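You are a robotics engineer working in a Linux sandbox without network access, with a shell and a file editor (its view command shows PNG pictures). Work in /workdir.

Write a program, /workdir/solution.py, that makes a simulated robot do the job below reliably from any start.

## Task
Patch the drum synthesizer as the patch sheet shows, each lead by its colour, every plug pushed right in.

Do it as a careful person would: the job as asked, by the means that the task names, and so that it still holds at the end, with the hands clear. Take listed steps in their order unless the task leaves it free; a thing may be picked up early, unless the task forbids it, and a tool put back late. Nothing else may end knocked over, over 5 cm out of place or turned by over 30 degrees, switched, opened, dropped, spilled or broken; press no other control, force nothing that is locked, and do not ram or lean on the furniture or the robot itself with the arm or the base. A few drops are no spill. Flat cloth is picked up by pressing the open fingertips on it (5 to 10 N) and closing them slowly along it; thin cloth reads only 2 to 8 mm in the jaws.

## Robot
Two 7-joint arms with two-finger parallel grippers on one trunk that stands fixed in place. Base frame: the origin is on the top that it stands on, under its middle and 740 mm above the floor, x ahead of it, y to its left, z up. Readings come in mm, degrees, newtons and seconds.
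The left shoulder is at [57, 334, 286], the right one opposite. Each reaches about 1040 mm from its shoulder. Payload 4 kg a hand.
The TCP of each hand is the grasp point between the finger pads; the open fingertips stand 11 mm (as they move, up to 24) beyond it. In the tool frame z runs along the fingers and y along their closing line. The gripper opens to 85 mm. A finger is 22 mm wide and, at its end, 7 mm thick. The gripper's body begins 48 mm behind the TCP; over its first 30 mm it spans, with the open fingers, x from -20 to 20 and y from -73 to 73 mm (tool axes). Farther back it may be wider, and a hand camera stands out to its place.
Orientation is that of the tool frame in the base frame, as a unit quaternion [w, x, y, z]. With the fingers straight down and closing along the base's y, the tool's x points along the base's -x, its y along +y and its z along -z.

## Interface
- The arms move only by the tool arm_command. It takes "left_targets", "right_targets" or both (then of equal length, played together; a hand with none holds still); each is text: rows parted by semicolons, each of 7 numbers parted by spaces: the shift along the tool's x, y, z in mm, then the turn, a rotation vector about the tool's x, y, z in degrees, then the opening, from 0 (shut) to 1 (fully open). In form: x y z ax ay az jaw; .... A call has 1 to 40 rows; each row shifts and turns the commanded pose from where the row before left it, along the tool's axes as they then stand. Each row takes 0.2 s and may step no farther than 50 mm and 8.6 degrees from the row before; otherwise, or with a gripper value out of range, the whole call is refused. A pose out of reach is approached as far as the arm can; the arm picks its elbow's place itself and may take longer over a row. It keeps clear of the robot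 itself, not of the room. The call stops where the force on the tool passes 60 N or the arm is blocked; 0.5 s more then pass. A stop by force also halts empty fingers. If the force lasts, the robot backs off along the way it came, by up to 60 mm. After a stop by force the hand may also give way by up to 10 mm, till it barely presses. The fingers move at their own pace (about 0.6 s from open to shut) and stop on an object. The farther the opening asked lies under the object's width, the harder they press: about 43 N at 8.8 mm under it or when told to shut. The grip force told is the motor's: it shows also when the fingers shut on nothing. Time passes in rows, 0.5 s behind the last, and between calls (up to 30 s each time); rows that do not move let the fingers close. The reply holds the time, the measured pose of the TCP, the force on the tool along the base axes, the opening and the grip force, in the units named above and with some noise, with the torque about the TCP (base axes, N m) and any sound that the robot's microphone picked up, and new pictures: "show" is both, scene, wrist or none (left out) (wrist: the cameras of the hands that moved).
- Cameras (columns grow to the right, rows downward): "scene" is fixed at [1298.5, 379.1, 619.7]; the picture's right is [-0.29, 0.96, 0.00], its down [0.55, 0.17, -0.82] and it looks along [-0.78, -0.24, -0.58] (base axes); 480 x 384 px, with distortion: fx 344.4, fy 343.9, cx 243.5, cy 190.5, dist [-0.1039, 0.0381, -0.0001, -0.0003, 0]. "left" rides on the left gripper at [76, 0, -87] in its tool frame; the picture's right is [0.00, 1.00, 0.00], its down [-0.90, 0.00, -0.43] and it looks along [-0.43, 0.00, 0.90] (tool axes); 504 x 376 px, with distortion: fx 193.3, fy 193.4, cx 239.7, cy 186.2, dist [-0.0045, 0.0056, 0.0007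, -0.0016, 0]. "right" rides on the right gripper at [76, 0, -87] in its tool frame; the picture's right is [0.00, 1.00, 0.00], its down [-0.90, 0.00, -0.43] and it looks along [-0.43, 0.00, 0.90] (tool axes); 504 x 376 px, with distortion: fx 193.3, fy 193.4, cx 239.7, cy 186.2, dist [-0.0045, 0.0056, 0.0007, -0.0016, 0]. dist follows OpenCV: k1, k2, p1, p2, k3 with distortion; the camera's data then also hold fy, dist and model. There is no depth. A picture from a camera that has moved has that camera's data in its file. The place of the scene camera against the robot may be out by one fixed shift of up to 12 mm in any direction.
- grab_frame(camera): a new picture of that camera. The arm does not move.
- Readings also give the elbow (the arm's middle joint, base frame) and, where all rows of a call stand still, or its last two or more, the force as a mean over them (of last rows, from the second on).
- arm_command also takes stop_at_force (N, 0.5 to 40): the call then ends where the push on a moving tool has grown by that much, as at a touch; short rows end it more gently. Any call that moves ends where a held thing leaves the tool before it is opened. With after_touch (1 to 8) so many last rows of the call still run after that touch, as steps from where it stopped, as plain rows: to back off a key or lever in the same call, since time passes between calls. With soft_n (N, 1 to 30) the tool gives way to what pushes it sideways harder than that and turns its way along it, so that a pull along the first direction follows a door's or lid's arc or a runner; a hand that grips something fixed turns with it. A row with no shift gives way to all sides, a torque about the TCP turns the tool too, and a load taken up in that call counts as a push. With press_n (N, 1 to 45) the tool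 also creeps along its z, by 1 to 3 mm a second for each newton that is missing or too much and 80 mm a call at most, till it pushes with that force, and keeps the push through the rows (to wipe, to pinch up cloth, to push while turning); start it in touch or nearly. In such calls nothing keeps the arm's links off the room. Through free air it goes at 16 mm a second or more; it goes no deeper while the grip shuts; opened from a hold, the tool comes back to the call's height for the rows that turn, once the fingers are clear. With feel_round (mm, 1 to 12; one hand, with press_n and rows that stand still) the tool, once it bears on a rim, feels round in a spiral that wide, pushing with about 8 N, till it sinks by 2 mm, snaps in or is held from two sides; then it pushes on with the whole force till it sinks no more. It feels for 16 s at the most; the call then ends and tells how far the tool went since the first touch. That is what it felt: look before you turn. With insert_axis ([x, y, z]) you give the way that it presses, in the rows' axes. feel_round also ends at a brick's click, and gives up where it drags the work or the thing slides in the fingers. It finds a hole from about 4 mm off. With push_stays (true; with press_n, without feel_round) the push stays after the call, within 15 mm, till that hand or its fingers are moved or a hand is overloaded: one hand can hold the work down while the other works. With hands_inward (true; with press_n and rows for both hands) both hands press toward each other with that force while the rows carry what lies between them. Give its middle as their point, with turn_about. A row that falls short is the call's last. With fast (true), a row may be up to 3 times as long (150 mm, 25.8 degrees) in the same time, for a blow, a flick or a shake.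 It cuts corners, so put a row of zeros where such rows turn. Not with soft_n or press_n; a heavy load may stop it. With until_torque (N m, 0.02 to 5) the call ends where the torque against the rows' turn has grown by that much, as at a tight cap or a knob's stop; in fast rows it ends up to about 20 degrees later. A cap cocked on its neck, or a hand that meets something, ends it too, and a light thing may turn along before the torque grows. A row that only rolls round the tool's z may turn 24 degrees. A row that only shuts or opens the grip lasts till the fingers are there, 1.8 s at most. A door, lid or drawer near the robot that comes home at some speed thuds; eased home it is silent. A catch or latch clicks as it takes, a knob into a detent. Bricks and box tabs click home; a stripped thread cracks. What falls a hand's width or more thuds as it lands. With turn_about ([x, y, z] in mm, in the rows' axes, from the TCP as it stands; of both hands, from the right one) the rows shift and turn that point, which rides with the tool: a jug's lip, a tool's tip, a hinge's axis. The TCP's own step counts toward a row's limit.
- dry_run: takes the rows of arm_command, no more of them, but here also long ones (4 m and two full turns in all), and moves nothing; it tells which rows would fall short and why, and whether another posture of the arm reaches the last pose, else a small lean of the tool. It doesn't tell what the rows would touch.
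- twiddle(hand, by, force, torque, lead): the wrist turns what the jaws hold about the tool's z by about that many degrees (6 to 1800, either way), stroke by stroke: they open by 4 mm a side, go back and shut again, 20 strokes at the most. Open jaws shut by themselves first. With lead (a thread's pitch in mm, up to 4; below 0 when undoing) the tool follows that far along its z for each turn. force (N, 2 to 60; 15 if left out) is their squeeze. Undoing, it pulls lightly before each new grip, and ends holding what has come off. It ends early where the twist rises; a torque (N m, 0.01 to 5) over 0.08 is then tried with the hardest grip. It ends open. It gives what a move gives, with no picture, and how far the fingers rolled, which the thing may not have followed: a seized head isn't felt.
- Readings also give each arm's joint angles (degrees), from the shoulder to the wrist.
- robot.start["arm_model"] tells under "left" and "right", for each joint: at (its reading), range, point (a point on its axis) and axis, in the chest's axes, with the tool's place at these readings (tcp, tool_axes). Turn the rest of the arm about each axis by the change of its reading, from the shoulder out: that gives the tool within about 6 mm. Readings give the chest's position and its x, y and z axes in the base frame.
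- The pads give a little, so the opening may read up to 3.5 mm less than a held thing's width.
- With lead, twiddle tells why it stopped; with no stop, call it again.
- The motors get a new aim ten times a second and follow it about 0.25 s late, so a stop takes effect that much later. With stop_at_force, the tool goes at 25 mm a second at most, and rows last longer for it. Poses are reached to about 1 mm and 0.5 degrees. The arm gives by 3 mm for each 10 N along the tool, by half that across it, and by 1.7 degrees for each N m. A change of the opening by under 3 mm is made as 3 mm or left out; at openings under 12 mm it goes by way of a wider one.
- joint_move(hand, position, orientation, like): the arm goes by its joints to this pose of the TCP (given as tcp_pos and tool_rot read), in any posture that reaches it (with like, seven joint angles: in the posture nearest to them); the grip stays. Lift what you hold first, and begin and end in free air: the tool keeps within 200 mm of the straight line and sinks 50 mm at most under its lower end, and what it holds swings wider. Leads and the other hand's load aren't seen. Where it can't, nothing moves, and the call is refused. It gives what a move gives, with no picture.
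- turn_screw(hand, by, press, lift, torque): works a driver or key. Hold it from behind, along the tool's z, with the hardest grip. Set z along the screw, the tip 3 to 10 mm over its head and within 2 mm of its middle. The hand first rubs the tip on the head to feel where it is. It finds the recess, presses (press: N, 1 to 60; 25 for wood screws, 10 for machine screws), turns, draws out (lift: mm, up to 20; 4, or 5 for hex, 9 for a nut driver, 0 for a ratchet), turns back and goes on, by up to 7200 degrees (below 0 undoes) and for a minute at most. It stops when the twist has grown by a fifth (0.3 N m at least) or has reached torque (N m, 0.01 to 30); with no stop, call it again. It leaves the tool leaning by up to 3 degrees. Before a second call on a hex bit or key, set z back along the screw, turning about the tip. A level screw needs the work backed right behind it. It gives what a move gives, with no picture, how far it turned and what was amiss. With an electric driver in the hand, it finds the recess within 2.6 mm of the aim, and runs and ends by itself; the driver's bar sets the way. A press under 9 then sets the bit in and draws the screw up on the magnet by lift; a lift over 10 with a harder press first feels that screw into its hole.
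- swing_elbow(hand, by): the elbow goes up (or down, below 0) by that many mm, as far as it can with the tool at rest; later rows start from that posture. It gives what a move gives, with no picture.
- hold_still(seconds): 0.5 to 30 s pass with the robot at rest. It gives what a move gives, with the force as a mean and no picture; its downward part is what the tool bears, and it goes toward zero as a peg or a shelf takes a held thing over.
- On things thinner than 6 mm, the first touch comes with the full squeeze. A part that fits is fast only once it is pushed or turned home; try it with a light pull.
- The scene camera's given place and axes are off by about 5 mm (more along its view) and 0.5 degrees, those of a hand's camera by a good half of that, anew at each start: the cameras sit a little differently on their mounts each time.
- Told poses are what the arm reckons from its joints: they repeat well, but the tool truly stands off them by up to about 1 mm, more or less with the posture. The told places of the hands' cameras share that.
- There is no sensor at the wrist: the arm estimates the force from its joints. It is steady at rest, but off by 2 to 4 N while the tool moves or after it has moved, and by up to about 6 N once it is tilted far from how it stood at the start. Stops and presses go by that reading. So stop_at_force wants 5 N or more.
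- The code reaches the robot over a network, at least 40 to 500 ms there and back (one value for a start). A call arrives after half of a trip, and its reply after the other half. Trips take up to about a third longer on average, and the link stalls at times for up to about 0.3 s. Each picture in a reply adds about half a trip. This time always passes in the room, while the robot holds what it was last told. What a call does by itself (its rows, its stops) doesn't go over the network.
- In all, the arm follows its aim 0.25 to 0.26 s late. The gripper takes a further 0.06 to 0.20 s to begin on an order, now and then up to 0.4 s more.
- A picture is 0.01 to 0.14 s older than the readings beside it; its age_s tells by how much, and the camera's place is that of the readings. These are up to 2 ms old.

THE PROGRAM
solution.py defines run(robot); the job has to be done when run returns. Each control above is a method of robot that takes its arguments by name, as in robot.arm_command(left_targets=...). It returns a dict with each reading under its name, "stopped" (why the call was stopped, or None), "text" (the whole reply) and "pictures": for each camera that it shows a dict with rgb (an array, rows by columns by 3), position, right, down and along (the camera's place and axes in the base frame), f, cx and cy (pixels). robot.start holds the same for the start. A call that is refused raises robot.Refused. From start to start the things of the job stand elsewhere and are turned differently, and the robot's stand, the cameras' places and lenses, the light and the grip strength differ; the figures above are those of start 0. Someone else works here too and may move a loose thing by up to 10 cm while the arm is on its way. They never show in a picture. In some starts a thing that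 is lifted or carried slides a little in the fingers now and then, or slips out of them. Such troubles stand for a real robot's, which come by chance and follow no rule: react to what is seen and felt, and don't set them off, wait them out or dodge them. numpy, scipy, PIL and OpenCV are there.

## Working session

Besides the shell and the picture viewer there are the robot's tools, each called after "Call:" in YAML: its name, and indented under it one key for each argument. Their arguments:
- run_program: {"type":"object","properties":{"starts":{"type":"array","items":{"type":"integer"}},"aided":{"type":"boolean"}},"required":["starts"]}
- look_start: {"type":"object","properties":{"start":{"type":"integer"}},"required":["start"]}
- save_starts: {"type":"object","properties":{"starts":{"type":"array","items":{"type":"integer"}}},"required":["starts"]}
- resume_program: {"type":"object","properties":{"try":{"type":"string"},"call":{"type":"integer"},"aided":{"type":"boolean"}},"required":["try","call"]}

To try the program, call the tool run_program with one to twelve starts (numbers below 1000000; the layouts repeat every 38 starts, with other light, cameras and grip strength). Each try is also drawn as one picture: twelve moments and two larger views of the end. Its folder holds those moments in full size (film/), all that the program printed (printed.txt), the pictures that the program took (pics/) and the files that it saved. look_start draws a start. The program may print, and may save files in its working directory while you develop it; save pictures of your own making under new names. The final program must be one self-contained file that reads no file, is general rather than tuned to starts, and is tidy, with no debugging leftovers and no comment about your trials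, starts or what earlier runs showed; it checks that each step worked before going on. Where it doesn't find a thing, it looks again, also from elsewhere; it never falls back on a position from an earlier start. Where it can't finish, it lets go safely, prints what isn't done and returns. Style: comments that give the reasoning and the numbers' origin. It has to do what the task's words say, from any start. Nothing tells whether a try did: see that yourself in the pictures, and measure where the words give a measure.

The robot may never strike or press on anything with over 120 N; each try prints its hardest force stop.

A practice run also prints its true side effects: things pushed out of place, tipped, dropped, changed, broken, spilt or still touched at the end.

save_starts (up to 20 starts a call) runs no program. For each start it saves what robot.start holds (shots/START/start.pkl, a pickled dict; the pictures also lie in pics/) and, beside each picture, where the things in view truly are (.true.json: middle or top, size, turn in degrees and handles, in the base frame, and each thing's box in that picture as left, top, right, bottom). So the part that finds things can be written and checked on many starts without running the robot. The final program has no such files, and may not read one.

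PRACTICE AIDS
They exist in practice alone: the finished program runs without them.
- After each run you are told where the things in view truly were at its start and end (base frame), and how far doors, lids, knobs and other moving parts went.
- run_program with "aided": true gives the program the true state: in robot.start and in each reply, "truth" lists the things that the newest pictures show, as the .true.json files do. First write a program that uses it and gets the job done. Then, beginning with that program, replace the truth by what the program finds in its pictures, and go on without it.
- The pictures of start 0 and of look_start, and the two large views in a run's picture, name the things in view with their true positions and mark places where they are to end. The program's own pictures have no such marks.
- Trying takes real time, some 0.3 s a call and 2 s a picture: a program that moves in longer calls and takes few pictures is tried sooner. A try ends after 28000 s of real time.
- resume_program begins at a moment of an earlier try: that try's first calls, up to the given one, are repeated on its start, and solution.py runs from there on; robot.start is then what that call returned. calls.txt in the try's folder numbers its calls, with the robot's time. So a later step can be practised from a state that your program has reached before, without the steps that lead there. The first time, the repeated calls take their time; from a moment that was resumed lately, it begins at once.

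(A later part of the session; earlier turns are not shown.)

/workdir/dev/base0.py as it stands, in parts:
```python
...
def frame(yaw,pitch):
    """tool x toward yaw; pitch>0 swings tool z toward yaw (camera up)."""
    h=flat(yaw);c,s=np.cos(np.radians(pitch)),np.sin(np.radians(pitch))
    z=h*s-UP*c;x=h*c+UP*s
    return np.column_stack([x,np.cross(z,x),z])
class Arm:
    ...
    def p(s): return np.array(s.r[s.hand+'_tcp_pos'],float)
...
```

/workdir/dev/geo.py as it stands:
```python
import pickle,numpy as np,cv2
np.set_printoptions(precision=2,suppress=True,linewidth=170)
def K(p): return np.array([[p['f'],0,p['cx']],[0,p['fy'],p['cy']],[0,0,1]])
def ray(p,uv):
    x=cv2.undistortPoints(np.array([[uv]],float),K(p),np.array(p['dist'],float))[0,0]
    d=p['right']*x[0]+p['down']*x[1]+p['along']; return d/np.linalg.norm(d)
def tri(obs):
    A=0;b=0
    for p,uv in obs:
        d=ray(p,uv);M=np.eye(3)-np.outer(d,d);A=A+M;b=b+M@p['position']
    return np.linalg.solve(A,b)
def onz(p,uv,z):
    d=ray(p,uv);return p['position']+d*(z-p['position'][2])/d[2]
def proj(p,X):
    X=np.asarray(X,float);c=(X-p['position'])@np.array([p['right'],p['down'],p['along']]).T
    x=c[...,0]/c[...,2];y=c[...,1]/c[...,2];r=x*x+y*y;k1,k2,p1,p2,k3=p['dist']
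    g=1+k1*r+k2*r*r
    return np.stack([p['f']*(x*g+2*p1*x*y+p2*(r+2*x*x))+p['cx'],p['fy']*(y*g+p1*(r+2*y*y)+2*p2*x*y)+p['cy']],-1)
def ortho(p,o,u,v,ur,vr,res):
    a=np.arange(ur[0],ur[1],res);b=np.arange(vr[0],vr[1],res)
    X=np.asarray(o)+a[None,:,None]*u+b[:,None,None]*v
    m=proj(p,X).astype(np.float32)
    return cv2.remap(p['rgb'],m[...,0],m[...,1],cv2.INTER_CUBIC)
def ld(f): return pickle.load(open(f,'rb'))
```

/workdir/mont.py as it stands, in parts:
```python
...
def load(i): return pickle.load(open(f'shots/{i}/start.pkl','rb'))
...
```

View /workdir/v/a.png

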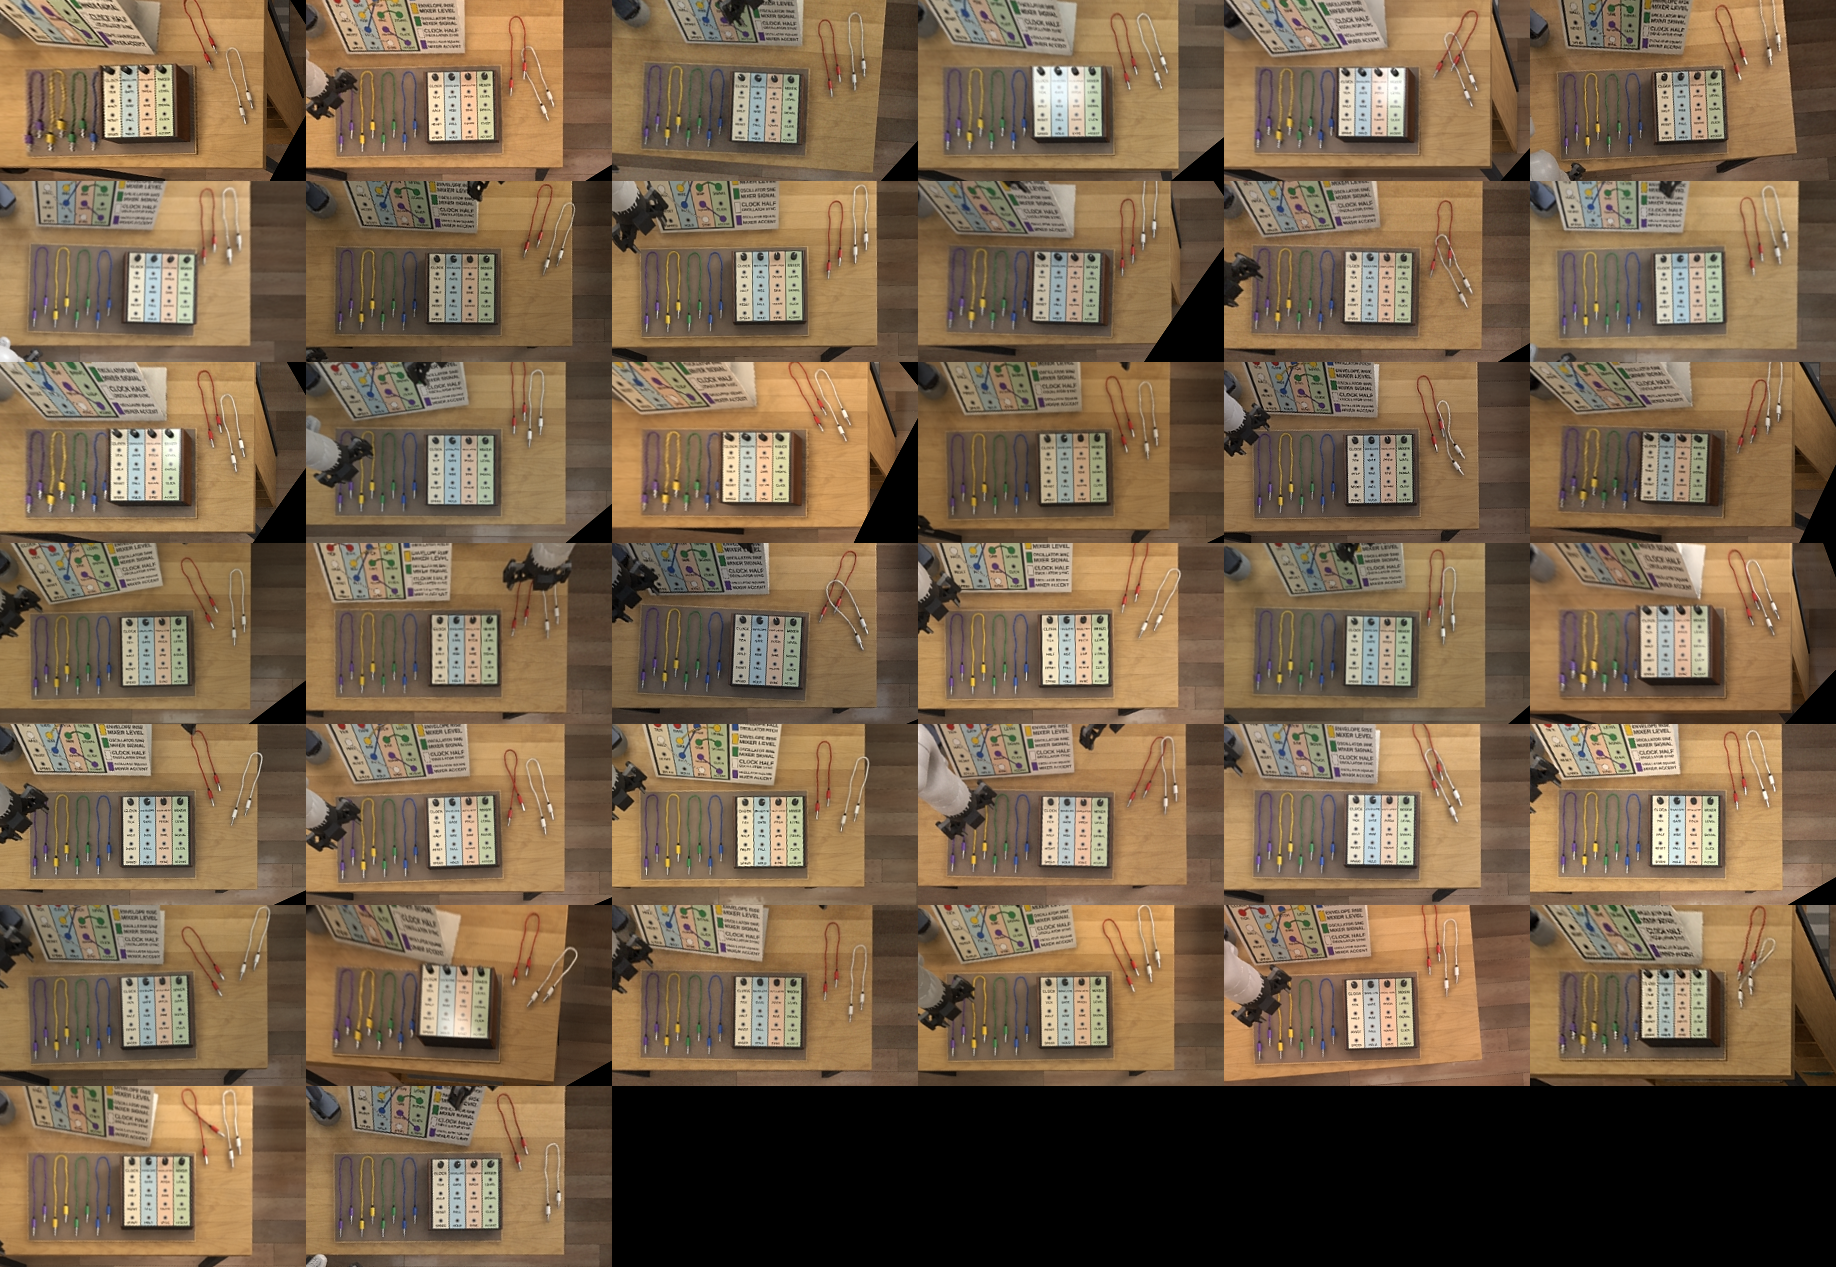

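```bash
cd /workdir; cat > t4.py <<'E'
import sys,time;sys.path.insert(0,'dev')
from geo import *
R='runs/003_start0/'
A=ld(R+'a4.pkl')['pic'];B=ld(R+'a9r.pkl')['pic']
fa=lambda q:((q[0]-907.2+.5)/1.8-.5,(q[1]+.5)/1.8-.5)
fb=lambda q:((q[0]+.5)/1.2-.5,(q[1]-460.8+.5)/1.2-.5)
P={}
for n,a,b in [('c0r0',(1557,400),(55,635)),('c3r0',(1365,392),(156,624)),('c3r3',(1371,229),(175,680)),('c1r2',(1496,291),(109,675)),('k3',(1362,454),(149,601)),('c2r2',(1434,286),(143,668)),('c1r1',(1496,344),(101,652))]:
    P[n]=tri([(A,fa(a)),(B,fb(b))]);print(n,P[n])
Q=np.array(list(P.values()));c=Q.mean(0);n=np.linalg.svd(Q-c)[2][2];n*=np.sign(n[2]);print(n,np.degrees(np.arcsin(n[2])),np.degrees(np.arctan2(n[1],n[0])))
u=np.cross([0,0,1],n);u/=np.linalg.norm(u);v=np.cross(u,n)
print(u,v)
im=ortho(A,P['c0r0'],u,v,(-100,420),(-140,210),.5)
for k in range(-100,420,20): cv2.line(im,((k+100)*2,0),((k+100)*2,12 if k%100 else 30),(255,0,0))
for k in range(-140,210,20): cv2.line(im,(0,(k+140)*2),(12 if k%100 else 30,(k+140)*2),(255,0,0))
cv2.imwrite('v/a.png',im[:,:,::-1])
E
python3 t4.py
```

```text
c0r0 [ 97.97 116.05 167.82]
c3r0 [237.1  231.29 169.12]
c3r3 [280.46 180.36  39.74]
c1r2 [171.53 120.11  79.75]
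k3 [229.98 241.06 219.96]
c2r2 [222.38 158.29  82.04]
c1r1 [158.63 137.08 126.11]
[ 0.55 -0.72  0.42] 24.853177282308096 -52.39562244067243
[ 0.79  0.61 -0.  ] [ 0.26 -0.33 -0.91]
```

View /workdir/v/a.png

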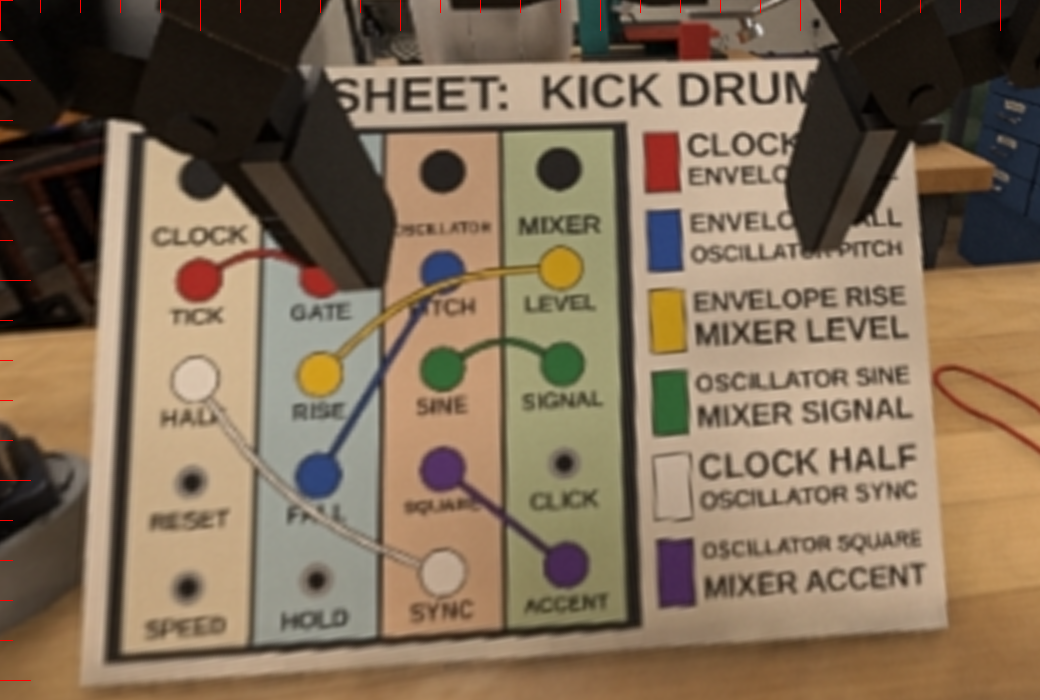

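```bash
cd /workdir; mkdir -p src; cat > src/10_core.py <<'E'
import itertools
from collections import namedtuple

import cv2
import numpy as np
from scipy.optimize import least_squares, minimize
from scipy.spatial.transform import Rotation

UP = np.array([0.0, 0.0, 1.0])


class Trouble(Exception):
    """A step did not work; the caller may look again and retry."""


# ---------------------------------------------------------------------------
# Geometry. Lengths are in mm and angles in degrees, in the base frame.
# ---------------------------------------------------------------------------

def unit(v):
    return v / np.linalg.norm(v, axis=-1, keepdims=True)


def heading(yaw):
    return np.array([np.cos(np.radians(yaw)), np.sin(np.radians(yaw)), 0.0])


def yaw_of(v):
    return np.degrees(np.arctan2(v[1], v[0]))


def wrap(angle):
    return (angle + 180.0) % 360.0 - 180.0


def turn(rotvec):
    return cv2.Rodrigues(np.radians(np.asarray(rotvec, float)))[0]


def turn_between(first, second):
    """Rotation vector from one attitude to another, in the axes of the first."""
    return np.degrees(Rotation.from_matrix(first.T @ second).as_rotvec())


def box_distance(points, low, high):
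    """Signed distance from a box whose edges run along the points' axes."""
    d = np.maximum(np.subtract(low, points), np.subtract(points, high))
    return np.linalg.norm(np.maximum(d, 0), axis=-1) + np.minimum(d.max(-1), 0)


def segment_distance(points, a, b):
    t = np.clip((points - a) @ (b - a) / ((b - a) @ (b - a)), 0, 1)
    return np.linalg.norm(points - a - t[..., None] * (b - a), axis=-1)


class Pose(namedtuple('Pose', 'p yaw pitch')):
    """A tool pose with a level closing line, which is all that this job needs.

    The hand's camera is on the side that yaw points to. At pitch 0 the fingers
    point down; a positive pitch swings them toward yaw, so the camera is on top.
    """

    @property
    def R(self):
        c, s = np.cos(np.radians(self.pitch)), np.sin(np.radians(self.pitch))
        h = heading(self.yaw)
        return np.column_stack([h * c + UP * s, (h[1], -h[0], 0.0), h * s - UP * c])

    def moved(self, by):
        return self._replace(p=self.p + by)

    def at_height(self, z):
        return self.moved(UP * (z - self.p[2]))

    def to_base(self, points):
        return self.p + np.asarray(points, float) @ self.R.T

    @staticmethod
    def placing(tool_point, place, yaw, pitch):
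        """The pose that brings a point of the tool to a place."""
        return Pose(place - Pose(np.zeros(3), yaw, pitch).to_base(tool_point), yaw, pitch)


def trace(poses, step=40.0, swing=8.0):
    """Poses along straight legs, without the first, no more than a step apart."""
    out = []
    for a, b in zip(poses, poses[1:]):
        angle = np.hypot(b.yaw - a.yaw, b.pitch - a.pitch)
        n = int(np.ceil(max(np.linalg.norm(b.p - a.p) / step, angle / swing, 1)))
        out += [Pose(*(x + (y - x) * k / n for x, y in zip(a, b))) for k in range(1, n + 1)]
    return out


# ---------------------------------------------------------------------------
# The hand's shape, in the tool frame, for clearances and for what it hides.
# ---------------------------------------------------------------------------

CAMERA = np.array([76.0, 0.0, -87.0])
HALF_FINGER = 11.0


def fingertip(opening):
    """How far the tips stand beyond the TCP: each swings on a link of 57.5 mm."""
    return np.sqrt(57.5 ** 2 - (opening / 2 - 5.5) ** 2) - 33.0


def hand_parts(opening):
    """The corners of convex parts, measured in pictures of one hand by the other."""
    y, z = opening / 2, fingertip(opening)
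    knuckle = np.array([62.0, -87.0]) + np.array([-5.0, 21.0]) * (85 - opening) / 71
    finger = [
        (11, [(y, z), (y + 7, z), (y + 11, z - 30), (y, z - 38)]),
        (13, [(y, z - 38), (y + 11, z - 28), (y + 31, z - 47), (y + 2, z - 51)]),
        (11, [(y + 20, z - 52), (y + 31, z - 47), knuckle + (7, 0), knuckle - (10, 10)]),
        (19, [(y + 1, z - 42), (y + 13, z - 42), (21, -80), (6, -80)])]
    parts = [np.array([(sx * half, sy * a, b) for sx in (-1, 1) for a, b in outline])
             for half, outline in finger for sy in (-1, 1)]
    ring = np.array([heading(a) for a in range(0, 360, 45)])
    parts.append(np.array([(sx * a, sy * b, c) for sx in (-1, 1) for sy in (-1, 1)
                           for a, b, c in ((30, 22, -66), (18, 44, -72), (34, 30, -110))]))
    parts.append(np.vstack([ring * 40 + UP * -95, ring * 46 + UP * -200]))
    parts.append(np.vstack([ring * 46 + UP * -200, ring * 48 + UP * -340]))
    parts.append(np.array(list(itertools.product((35, 72), (-47, 47), (-178, -146)))))
    parts.append(np.array([(a, sy * 15, b) for sy in (-1, 1)
                           for a, b in ((88, -80), (62, -92), (74, -118), (100, -106))]))
    return parts


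def hand_points(opening):
    """Points on the hand, denser on the fingers than on the wrist."""
    out = []
    for part in hand_parts(opening):
        a, b = np.triu_indices(len(part), 1)
        out += [part, (part[a] + part[b]) / 2]
    return np.unique(np.round(np.vstack(out) * 2) / 2, axis=0)


# ---------------------------------------------------------------------------
# Pictures
# ---------------------------------------------------------------------------

class View:
    """A picture with its camera's place, which calibration may correct."""

    def __init__(self, name, picture):
        self.name, self.lens = name, picture
        self.rgb = np.asarray(picture['rgb'], np.float32)
        self.told = (np.array(picture['position'], float),
                     np.array([picture[k] for k in ('right', 'down', 'along')], float))
        self.position, self.axes = self.told
        self.seen = np.ones(self.rgb.shape[:2], np.float32)

    def correct(self, mount):
        """Applies a shift and a turn, both given in the camera's own axes."""
        position, axes = self.told
        self.position, self.axes = position + mount[:3] @ axes, turn(mount[3:]).T @ axes

    def project(self, points):
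        c = (np.asarray(points) - self.position) @ self.axes.T
        depth = np.maximum(c[..., 2], 1e-3)
        # Far outside the picture the lens polynomial would fold back into it.
        x, y = np.clip(c[..., 0] / depth, -2, 2), np.clip(c[..., 1] / depth, -2, 2)
        k1, k2, p1, p2, k3 = self.lens['dist']
        r = x * x + y * y
        gain = 1 + r * (k1 + r * (k2 + r * k3))
        return np.stack([
            self.lens['cx'] + self.lens['f'] * (x * gain + 2 * p1 * x * y + p2 * (r + 2 * x * x)),
            self.lens['cy'] + self.lens['fy'] * (y * gain + 2 * p2 * x * y + p1 * (r + 2 * y * y))], -1)

    def rays(self, pixels):
        lens = self.lens
        matrix = np.array([[lens['f'], 0, lens['cx']], [0, lens['fy'], lens['cy']], [0, 0, 1]])
        xy = cv2.undistortPoints(np.asarray(pixels, float).reshape(-1, 1, 2), matrix,
                                 np.asarray(lens['dist'], float))[:, 0]
        return unit(np.column_stack([xy, np.ones(len(xy))]) @ self.axes)

    def sample(self, image, points):
        """An image's values at a 2-D array of points in the room; 0 outside it."""
        uv = self.project(points).astype(np.float32)
        return cv2.remap(image, uv[..., 0], uv[..., 1], cv2.INTER_LINEAR)

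    def hide(self, parts):
        """Marks the pixels behind convex parts as telling nothing."""
        for part in parts:
            a, b = np.triu_indices(len(part), 1)
            points = np.vstack([part[a] + (part[b] - part[a]) * t for t in np.linspace(0, 1, 6)])
            c = (points - self.position) @ self.axes.T
            points = points[(c[:, 2] > 8) & (np.abs(c[:, :2]).max(1) < 2 * c[:, 2])]
            if len(points) > 2:
                hull = cv2.convexHull(np.round(self.project(points) * 8).astype(np.int32))
                cv2.fillConvexPoly(self.seen, hull, 0.0, shift=3)


def plane_grid(origin, across, down, us, vs):
    return origin + np.asarray(us)[None, :, None] * across + np.asarray(vs)[:, None, None] * down
E
cat > t5.py <<'E'
exec(open('src/10_core.py').read())
import pickle
ld=lambda f:pickle.load(open(f,'rb'))
R='runs/003_start0/';ims=[]
def draw(pic,p,Rm,w,crop,sc):
    v=View('x',pic);im=cv2.resize(pic['rgb'][:,:,::-1],None,fx=sc,fy=sc,interpolation=cv2.INTER_CUBIC)
    im=np.clip(255*(im/255.)**.65,0,255).astype(np.uint8)
    for part in hand_parts(w):
        P=p+part@Rm.T
        a,b=np.triu_indices(len(P),1);P=np.vstack([P[a]+(P[b]-P[a])*t for t in np.linspace(0,1,6)])
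        c=(P-v.position)@v.axes.T;P=P[(c[:,2]>8)&(np.abs(c[:,:2]).max(1)<2*c[:,2])]
        if len(P)>2: cv2.polylines(im,[cv2.convexHull(((v.project(P)+.5)*sc).astype(np.int32))],True,(0,255,0),1)
    x,y=crop;return im[int(y*sc):int(y*sc)+750,int(x*sc):int(x*sc)+600]
for rn,ln,w in (('a8r','a8',14),('a10r','a10',85),('a11r','a11',25)):
    l=ld(R+ln+'.pkl');ims.append(draw(ld(R+rn+'.pkl')['pic'],l['p'],l['R'],w,(120,0),4.5))
top=np.hstack(ims);ims=[]
for ln,w in (('a6',14),('a10',85),('a11',25)):
    l=ld(R+ln+'.pkl');ims.append(draw(l['pic'],l['p'],l['R'],w,(90,150),2)[:450])
cv2.imwrite('v/a.png',np.vstack([top,np.hstack(ims)]));print(len(hand_points(20)))
E
python3 t5.py
```

```text
592
```

View /workdir/v/a.png

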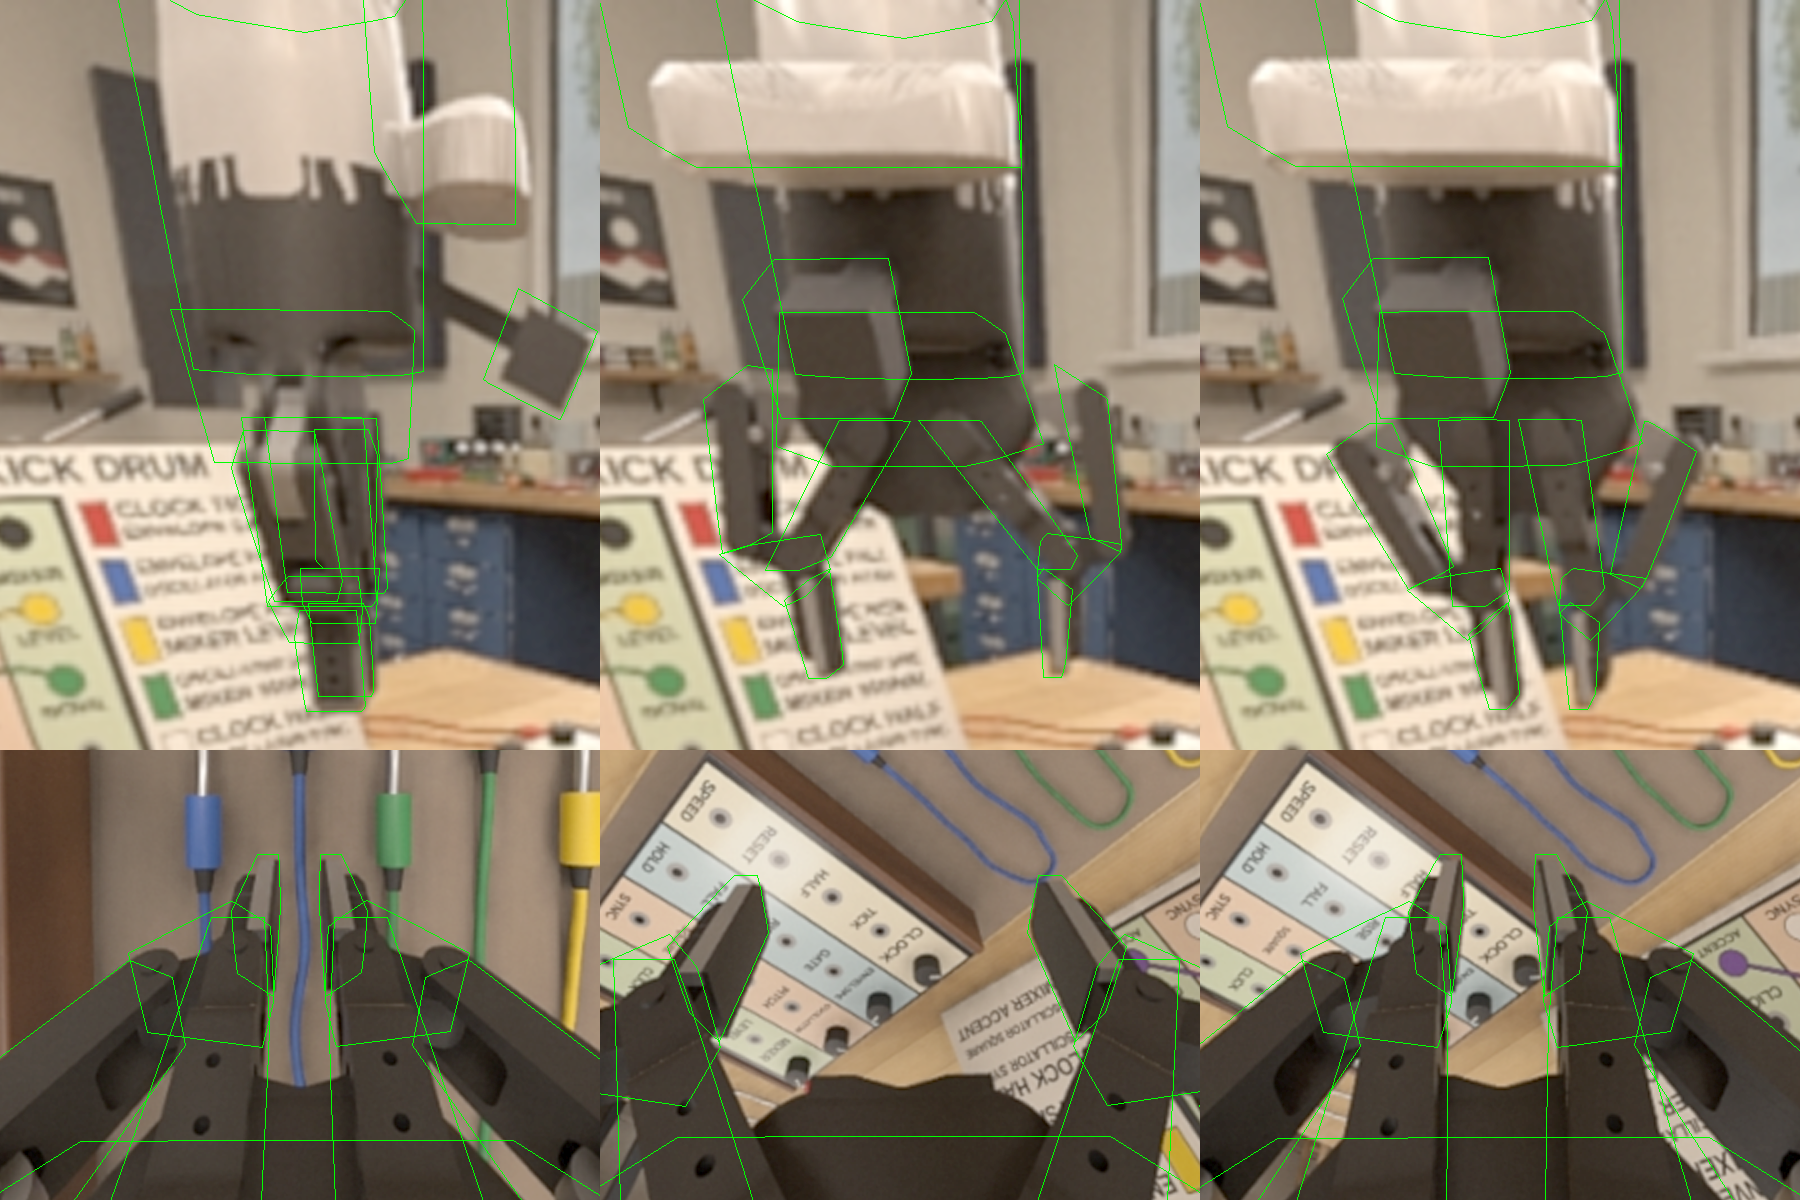

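```bash
cd /workdir; python3 - <<'E'
s=open('src/10_core.py').read()
s=s.replace("[(y, z), (y + 7, z), (y + 11, z - 30), (y, z - 38)]","[(y, z), (y + 7, z), (y + 13, z - 9), (y, z - 38), (y + 13, z - 34)]")
s=s.replace("((30, 22, -66), (18, 44, -72), (34, 30, -110))","((18, 20, -48), (20, 43, -78), (34, 32, -105))")
s=s.replace("ring * 40 + UP * -95, ring * 46 + UP * -200","ring * 40 + UP * -105, ring * 45 + UP * -200")
s=s.replace("np.vstack([ring * 46 + UP * -200, ring * 48","np.vstack([ring * 45 + UP * -200, ring * 48")
s=s.replace("(35, 72), (-47, 47), (-178, -146)","(35, 77), (-47, 47), (-166, -141)")
open('src/10_core.py','w').write(s)
E
cat > src/20_arm.py <<'E'


# ---------------------------------------------------------------------------
# The arms
# ---------------------------------------------------------------------------

FULL_OPENING = 85.0


class Arm:
    """One arm: its readings, its moves and a model to plan them with."""

    def __init__(self, robot, name, readings):
        self.robot, self.name, self.readings = robot, name, readings
        model = robot.start['arm_model'][name]
        chest, axes = np.array(readings['chest position']), np.array(readings['chest axes'])
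        self.at, self.range = np.array(model['at']), np.array(model['range'])
        self.points = chest + np.array(model['point']) @ axes
        self.axes = unit(np.array(model['axis']) @ axes)
        self.tcp = chest + np.array(model['tcp']) @ axes
        self.tool_axes = (np.array(model['tool_axes']) @ axes).T
        self.shoulder = self.points[1]
        self.opening = min(self.width, FULL_OPENING)
        self.mount = np.zeros(6)
        self.heard = ''

    def reading(self, what):
        return np.array(self.readings[f'{self.name}_{what}'], float)

    @property
    def p(self):
        return self.reading('tcp_pos')

    @property
    def R(self):
        return Rotation.from_quat(self.reading('tool_rot'), scalar_first=True).as_matrix()

    @property
    def joints(self):
        return self.reading('joint angles')

    @property
    def width(self):
        return float(self.reading('gripper_width'))

    @property
    def force(self):
        return self.reading('force')

    @property
    def pose(self):
        R = self.R
        yaw = wrap(yaw_of(R[:, 1]) + 90)
        return Pose(self.p, yaw, np.degrees(np.arctan2(R[2, 0], -R[2, 2])))

    def parts(self):
        return [self.p + part @ self.R.T for part in hand_parts(min(self.width, FULL_OPENING))]

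    # ----- the model -----

    def chain(self, joints):
        """Joint places and axes, the TCP and the tool's axes at these angles."""
        R, shift = np.eye(3), np.zeros(3)
        points, axes = np.empty((7, 3)), np.empty((7, 3))
        for i in range(7):
            points[i], axes[i] = R @ self.points[i] + shift, R @ self.axes[i]
            R = R @ turn(self.axes[i] * (joints[i] - self.at[i]))
            shift = points[i] - R @ self.points[i]
        return points, axes, R @ self.tcp + shift, R @ self.tool_axes

    def follow(self, poses, joints):
        """The joint angles along a traced path, or None where it can't be followed.

        Like the arm itself it takes the least motion, and spends the spare
        joint on keeping the elbow high and the joints off their ends.
        """
        out = []
        low, high = self.range.T
        middle, half = (low + high) / 2, (high - low) / 2
        for pose in poses:
            R = pose.R
            for step in range(12):
                points, axes, tcp, tool = self.chain(joints)
                # A radian of turn is weighed like 200 mm of shift.
                miss = np.r_[pose.p - tcp, cv2.Rodrigues(R @ tool.T)[0][:, 0] * 200]
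                if step > 1 and np.linalg.norm(miss) < 1.5:
                    break
                J = np.vstack([np.cross(axes, tcp - points).T, axes.T * 200])
                inverse = J.T @ np.linalg.inv(J @ J.T + 100 * np.eye(6))
                change = np.degrees(inverse @ miss)
                if step < 2:
                    wish = -6 * ((joints - middle) / half) ** 9
                    wish[:3] += np.cross(axes[:3], points[3] - points[:3])[:, 2] * 0.01
                    change += wish - inverse @ (J @ wish)
                joints = np.clip(joints + np.clip(change, -15, 15), low + 4, high - 4)
            else:
                return None
            out.append(joints)
        return out

    # ----- moves -----

    def call(self, rows, **options):
        """Sends rows; tells why the call stopped, if it did."""
        self.heard = ''
        for first in range(0, len(rows), 40):
            text = ';'.join(' '.join(f'{v:.3f}' for v in (*row, self.opening / FULL_OPENING))
                            for row in rows[first:first + 40])
            self.readings.update(self.robot.arm_command(**{f'{self.name}_targets': text}, **options))
            self.heard += ' '.join(line for line in self.readings['text'].splitlines()
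                                   if line.startswith('heard'))
            if self.readings['stopped']:
                return self.readings['stopped']
        return None

    def rows_along(self, poses):
        p, R, rows = self.p, self.R, []
        for pose in poses:
            rows.append(np.r_[(pose.p - p) @ R, turn_between(R, pose.R)])
            p, R = pose.p, pose.R
        return rows

    def path_to(self, poses):
        """The poses led by the present one, whose yaw is unwound to meet the first."""
        here = self.pose
        return [here._replace(yaw=poses[0].yaw + wrap(here.yaw - poses[0].yaw)), *poses]

    def go(self, *poses, step=35.0, swing=7.0, **options):
        """Moves through poses and comes to rest; tells why it stopped, if it did."""
        rows = self.rows_along(trace(self.path_to(poses), step, swing))
        return self.call(rows + [np.zeros(6)], **options)

    def shift(self, by, step=35.0, **options):
        """Shifts the commanded pose, which under load is not the measured one."""
        n = int(np.ceil(np.linalg.norm(by) / step))
        return self.call([np.r_[by @ self.R / n, 0, 0, 0]] * n + [np.zeros(6)] * 2, **options)

    def set_fingers(self, opening):
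        self.opening = opening
        self.call([np.zeros(6)])

    def picture(self):
        reply = self.robot.grab_frame(camera=self.name)
        self.readings.update(reply)
        view = View(self.name, reply['pictures'][self.name])
        view.correct(self.mount)
        view.hide(self.parts())
        return view
E
cat > src/30_panel.py <<'E'


# ---------------------------------------------------------------------------
# The synthesizer and its patch sheet. Both carry the same drawing; its sizes
# were measured in calibrated pictures. On the drawing u runs to the right and
# v to the front, from the first jack of the first module.
# ---------------------------------------------------------------------------

JACK_PITCH = np.array([56.0, 46.0])
JACKS = list(itertools.product(range(4), range(4)))     # (module, row)
KNOB_V = -47.0
PANEL_Z = 59.0                                          # a 48 mm case on an 11 mm board
BOARD_Z = 11.0
DRAWING_MIDDLE = np.array([84.0, 48.0])
MODULE_COLOURS = np.array([(238, 220, 178), (172, 190, 190), (235, 186, 146), (186, 196, 138)], np.float32)
SHEET_SCALE = 1.08
SHEET_LEAN = 27.0
SHEET_EDGES = ((-46.0, -108.0), (374.0, 190.0))         # an A3 page, in mm from its first jack


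def drawing(u, v, frame):
    """The panel's coloured modules, jacks and knobs inside a frame of one colour."""
    module = np.clip(np.round(u / JACK_PITCH[0]), 0, 3)
    row = np.clip(np.round(v / JACK_PITCH[1]), 0, 3)
    du = u - module * JACK_PITCH[0]
    image = MODULE_COLOURS[module.astype(int)]
    image[np.hypot(du, v - row * JACK_PITCH[1]) < 5.5] = 70
    image[np.hypot(du, v - KNOB_V) < 10.5] = 50
    off = np.maximum(np.abs(u - DRAWING_MIDDLE[0]) - 112, np.abs(v - DRAWING_MIDDLE[1]) - 116)
    image[off > 0] = 50
    image[off > 6] = frame
    return image, (off < 11).astype(np.float32)


def tints(rgb):
    """Log brightness and two log colour ratios: a cast only shifts these."""
    r, g, b = np.moveaxis(np.log(rgb + 12.0), -1, 0)
    return np.stack([(r + g + b) / 6, (r - b) * 2, (g - (r + b) / 2) * 4], -1).astype(np.float32)


def likeness(image, template, mask):
    """Normalised correlation of a masked colour template at every place."""
    n = mask.sum()
    template = (template - np.tensordot(mask, template, 2) / n) * mask[..., None]
    power = cv2.matchTemplate((image * image).sum(2), mask, cv2.TM_CCORR)
    for channel in cv2.split(image):
        power -= cv2.matchTemplate(channel, mask, cv2.TM_CCORR) ** 2 / n
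    match = cv2.matchTemplate(image, template.astype(np.float32), cv2.TM_CCORR)
    return match / np.sqrt(np.maximum(power, n * 0.02) * (template ** 2).sum())


def peak(scores):
    """The highest value and its column and row, to a fraction of a cell."""
    j, i = np.unravel_index(scores.argmax(), scores.shape)
    place = np.array([i, j], float)
    for k, line in enumerate((scores[j, max(i - 1, 0):i + 2], scores[max(j - 1, 0):j + 2, i])):
        if len(line) == 3:
            place[k] += (line[0] - line[2]) / (2 * (line[0] + line[2] - 2 * line[1]) - 1e-9)
    return scores[j, i], place


class Panel:
    """Where the synthesizer stands."""

    def __init__(self, origin, yaw):
        self.origin, self.yaw = np.array(origin, float), yaw
        self.right, self.front = heading(yaw), heading(yaw - 90)

    def place(self, u, v, z=None):
        p = self.origin + u * self.right + v * self.front
        return p if z is None else np.array([p[0], p[1], z])

    def jack(self, jack):
        return self.place(*JACK_PITCH * jack)

    def local(self, points):
        """Points as u, v and the height over the table."""
        return (points - self.origin * (1, 1, 0)) @ np.array([self.right, self.front, UP]).T

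    @property
    def middle(self):
        return self.place(*DRAWING_MIDDLE)


def search_panel(view, middle, reach, yaws, cell):
    """Looks for the panel in a top view of its plane; gives a score and a Panel."""
    n = int(175 / cell)
    span = np.arange(-int(reach / cell) - n, int(reach / cell) + n + 1) * cell
    grid = plane_grid(np.array([*middle[:2], PANEL_Z]), heading(0), heading(90), span, span)
    image = tints(view.sample(view.rgb, grid))
    seen = view.sample(view.seen, grid) > 0.5
    if not seen.any():
        return 0.0, None
    image[~seen] = image[seen].mean(0)
    offsets = plane_grid(np.zeros(3), heading(0), heading(90), *[np.arange(-n, n + 1) * cell] * 2)
    best = 0.0, None
    for yaw in yaws:
        right, front = heading(yaw), heading(yaw - 90)
        template, mask = drawing(offsets @ right + DRAWING_MIDDLE[0], offsets @ front + DRAWING_MIDDLE[1], 50)
        score, place = peak(likeness(image, tints(cv2.GaussianBlur(template, (0, 0), 0.8)), mask))
        if score > best[0]:
            centre = grid[n, n] + np.r_[place * cell, 0]
            best = score, Panel(centre - DRAWING_MIDDLE[0] * right - DRAWING_MIDDLE[1] * front, yaw)
    return best


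def spot_jacks(view, panel, reach):
    """The pixels of the empty jacks that lie within reach of where they should."""
    cell, half = 0.5, 10.0
    span = np.arange(-half - reach, half + reach + cell / 2, cell)
    grey = view.rgb.mean(2)
    found = {}
    for jack in JACKS:
        centre = panel.jack(jack)
        grid = plane_grid(centre, panel.right, panel.front, span, span)
        n = int(round(reach / cell))
        if view.sample(view.seen, grid[n:-n, n:-n]).min() < 0.5:
            continue
        # A 7 mm hole in a grey 15 mm ring, blurred as the camera's pixels blur it.
        r = np.hypot(*np.meshgrid(span[n:-n], span[n:-n]))
        ring = np.select([r < 3.5, r < 7.5], [0.0, 0.55], 1.0).astype(np.float32)
        pixels = view.project([centre, centre + panel.right, centre + panel.front])
        blur = np.clip(0.8 / cell / np.linalg.norm(pixels[1:] - pixels[0], axis=1), 0.7, 6)
        ring = cv2.GaussianBlur(ring, (0, 0), blur[0], sigmaY=blur[1])
        score, place = peak(cv2.matchTemplate(view.sample(grey, grid), ring, cv2.TM_CCOEFF_NORMED))
        du, dv = place * cell - reach
        if score > 0.85 and max(abs(du), abs(dv)) < reach - cell:
            found[jack] = view.project(centre + du * panel.right + dv * panel.front)
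    return found


def adjust(panel, sightings, names):
    """Fits the panel's pose and the cameras' mounts to the jacks seen in views.

    The mounts are told to about 2.5 mm and 0.3 degrees, and a jack is found to
    about 0.3 pixels. Gives the panel, the mounts and the rms miss in pixels.
    """
    spread = np.tile([2.0, 2.0, 2.0, 0.3, 0.3, 0.3], len(names))

    def misses(x):
        trial, mounts = Panel(x[:3], x[3]), dict(zip(names, x[4:].reshape(-1, 6)))
        out = []
        for view, jacks in sightings:
            view.correct(mounts[view.name])
            out.append((view.project([trial.jack(j) for j in jacks]) - list(jacks.values())).ravel() / 0.3)
        return np.concatenate(out + [x[4:] / spread, [(x[2] - PANEL_Z) / 0.5]])

    x = least_squares(misses, np.r_[panel.origin, panel.yaw, np.zeros(len(spread))], loss='soft_l1').x
    rms = 0.3 * np.sqrt(np.mean(misses(x)[:-len(spread) - 1] ** 2))
    return Panel(x[:3], x[3]), dict(zip(names, x[4:].reshape(-1, 6))), rms


class Sheet:
    """Where the patch sheet stands: its first jack, its turn and its lean."""

    def __init__(self, origin, yaw, lean):
        self.origin, self.yaw, self.lean = np.array(origin, float), yaw, lean
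        self.right = heading(yaw)
        self.down = heading(yaw - 90) * np.sin(np.radians(lean)) - UP * np.cos(np.radians(lean))
        self.normal = np.cross(self.down, self.right)

    def grid(self, us, vs):
        return plane_grid(self.origin, self.right * SHEET_SCALE, self.down * SHEET_SCALE, us, vs)

    def distance(self, points):
        """From the page, and from the stand that fills the wedge behind it."""
        (left, top), (right, bottom) = SHEET_EDGES
        local = (points - self.origin) @ np.array([self.right, self.down, self.normal]).T
        depth = 5 + np.clip(local[..., 1] - top, 0, None) * np.tan(np.radians(self.lean))
        local[..., 2] = np.where(local[..., 2] < 0, np.minimum(local[..., 2] + depth, 0), local[..., 2])
        return box_distance(local, (left, top, -1), (right, bottom + 20, 1))


def search_sheet(view, panel):
    """Looks for the sheet, which stands on the table behind the synthesizer."""
    cell = 4.0
    us, vs = np.arange(-44, 213, cell), np.arange(-80, 177, cell)
    template, mask = drawing(*np.meshgrid(us, vs), (225, 205, 185))
    template = tints(cv2.GaussianBlur(template, (0, 0), 0.8))
    # The dots, which differ from patch to patch, are left out of the match.
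    for jack in JACKS:
        mask[np.hypot(*np.meshgrid(us - jack[0] * JACK_PITCH[0], vs - jack[1] * JACK_PITCH[1])) < 13] = 0
    image = tints(view.rgb)
    best = 0.0, None
    wide, tall = np.arange(-500, 400, cell), np.arange(-120, 217, cell)
    height = SHEET_EDGES[1][1] * np.cos(np.radians(SHEET_LEAN))
    for swing, v in itertools.product(range(-24, 25, 4), range(-400, -150, 15)):
        sheet = Sheet(panel.place(-200, v, height), panel.yaw + swing, SHEET_LEAN)
        score, place = peak(likeness(view.sample(image, sheet.grid(wide, tall)), template, mask))
        if score > best[0]:
            du, dv = place * cell + (wide[0] - us[0], tall[0] - vs[0])
            best = score, Sheet(sheet.grid([du], [dv])[0, 0], sheet.yaw, sheet.lean)
    if best[1] is None:
        return best

    def unlike(x):
        return -likeness(view.sample(image, Sheet(x[:3], *x[3:]).grid(us, vs)), template, mask)[0, 0]

    x = np.r_[best[1].origin, best[1].yaw, best[1].lean]
    fit = minimize(unlike, x, method='Nelder-Mead', options=dict(
        initial_simplex=np.vstack([x, x + np.diag([6, 6, 6, 3, 3])]), xatol=0.2, fatol=1e-4))
    return -fit.fun, Sheet(fit.x[:3], *fit.x[3:])
E
cat > dev/rec.py <<'E'


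import pickle as _pk, time as _tm, traceback as _tb
class _Rec:
    def __init__(s,robot):
        s._r=robot;s.start=robot.start;s.Refused=robot.Refused;s._f=open('log.pkl','wb');s._put('start',{},robot.start);s.n=0
    def _put(s,n,k,r): _pk.dump((n,k,r),s._f);s._f.flush()
    def __getattr__(s,n):
        f=getattr(s._r,n)
        def g(**k):
            s.n+=1
            try: r=f(**k)
            except s.Refused as e: s._put(n,k,{'refused':str(e)});raise
            s._put(n,k,r);return r
        return g
_run=run
def run(robot):
    np.set_printoptions(precision=1,suppress=True,linewidth=170)
    t=_tm.time();c=_tm.process_time();_run(_Rec(robot));print('real time %.0f cpu %.0f'%(_tm.time()-t,_tm.process_time()-c))
E
cat > dev/s1.py <<'E'


def run(robot):
    rd=dict(robot.start);L=Arm(robot,'left',rd);Rr=Arm(robot,'right',rd)
    scene=View('scene',rd['pictures']['scene'])
    sc,panel=search_panel(scene,(500,0),600,range(0,360,5),4);print(sc,panel.origin,panel.yaw)
    f=panel.yaw-90;S=[]
    def look(u,v,z,yaw,pitch):
        pose=Pose.placing(CAMERA,panel.place(u,v,z),yaw,pitch)
        here=L.pose;here=here._replace(yaw=yaw+wrap(here.yaw-yaw))
        q=L.follow(trace([here,pose]),L.joints)
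        L.go(pose);print('look',L.p-pose.p,L.joints,None if q is None else q[-1]);v=L.picture();return v
    v=look(20,60,330,f-100,8)
    sc,panel=search_panel(v,panel.middle,50,panel.yaw+np.arange(-8,8.1,1),2);print(sc,panel.origin,panel.yaw);f=panel.yaw-90
    S.append(v)
    S.append(look(84,60,260,f-50,15))
    S.append(look(84,30,250,f+30,25))
    look(330,-60,270,f,15);look(330,-120,270,f,25)
    S.append(look(84,90,270,f,0))
    look(-150,110,270,f,10);look(-200,60,240,f,25)
    vs=look(-110,100,330,f,-45)
    print('sheet',[(s,t.origin,panel.local(t.origin),t.yaw-panel.yaw,t.lean) for s,t in (search_sheet(vs,panel),search_sheet(scene,panel))])
    post=Pose.placing(CAMERA,np.array([715,-90,230.]) if panel.yaw<60 else np.array([715,50,230.]),95,75)
    Rr.set_fingers(85);Rr.go(post.moved(heading(95)*-80),post);print('post',Rr.p-post.p,Rr.joints);S.append(Rr.picture())
    for reach in (7,3):
        si=[(v,spot_jacks(v,panel,reach)) for v in S];print([len(j) for v,j in si]);si=[x for x in si if x[1]]
        panel,m,rms=adjust(panel,si,['left','right']);print(panel.origin,panel.yaw,m,rms)
    print(robot.dry_run(left_targets='0 0 100 0 0 0 1;500 0 0 0 0 0 1'))
E
cat src/10_core.py src/20_arm.py src/30_panel.py dev/s1.py dev/rec.py > solution.py
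```

```text
(no output)
```

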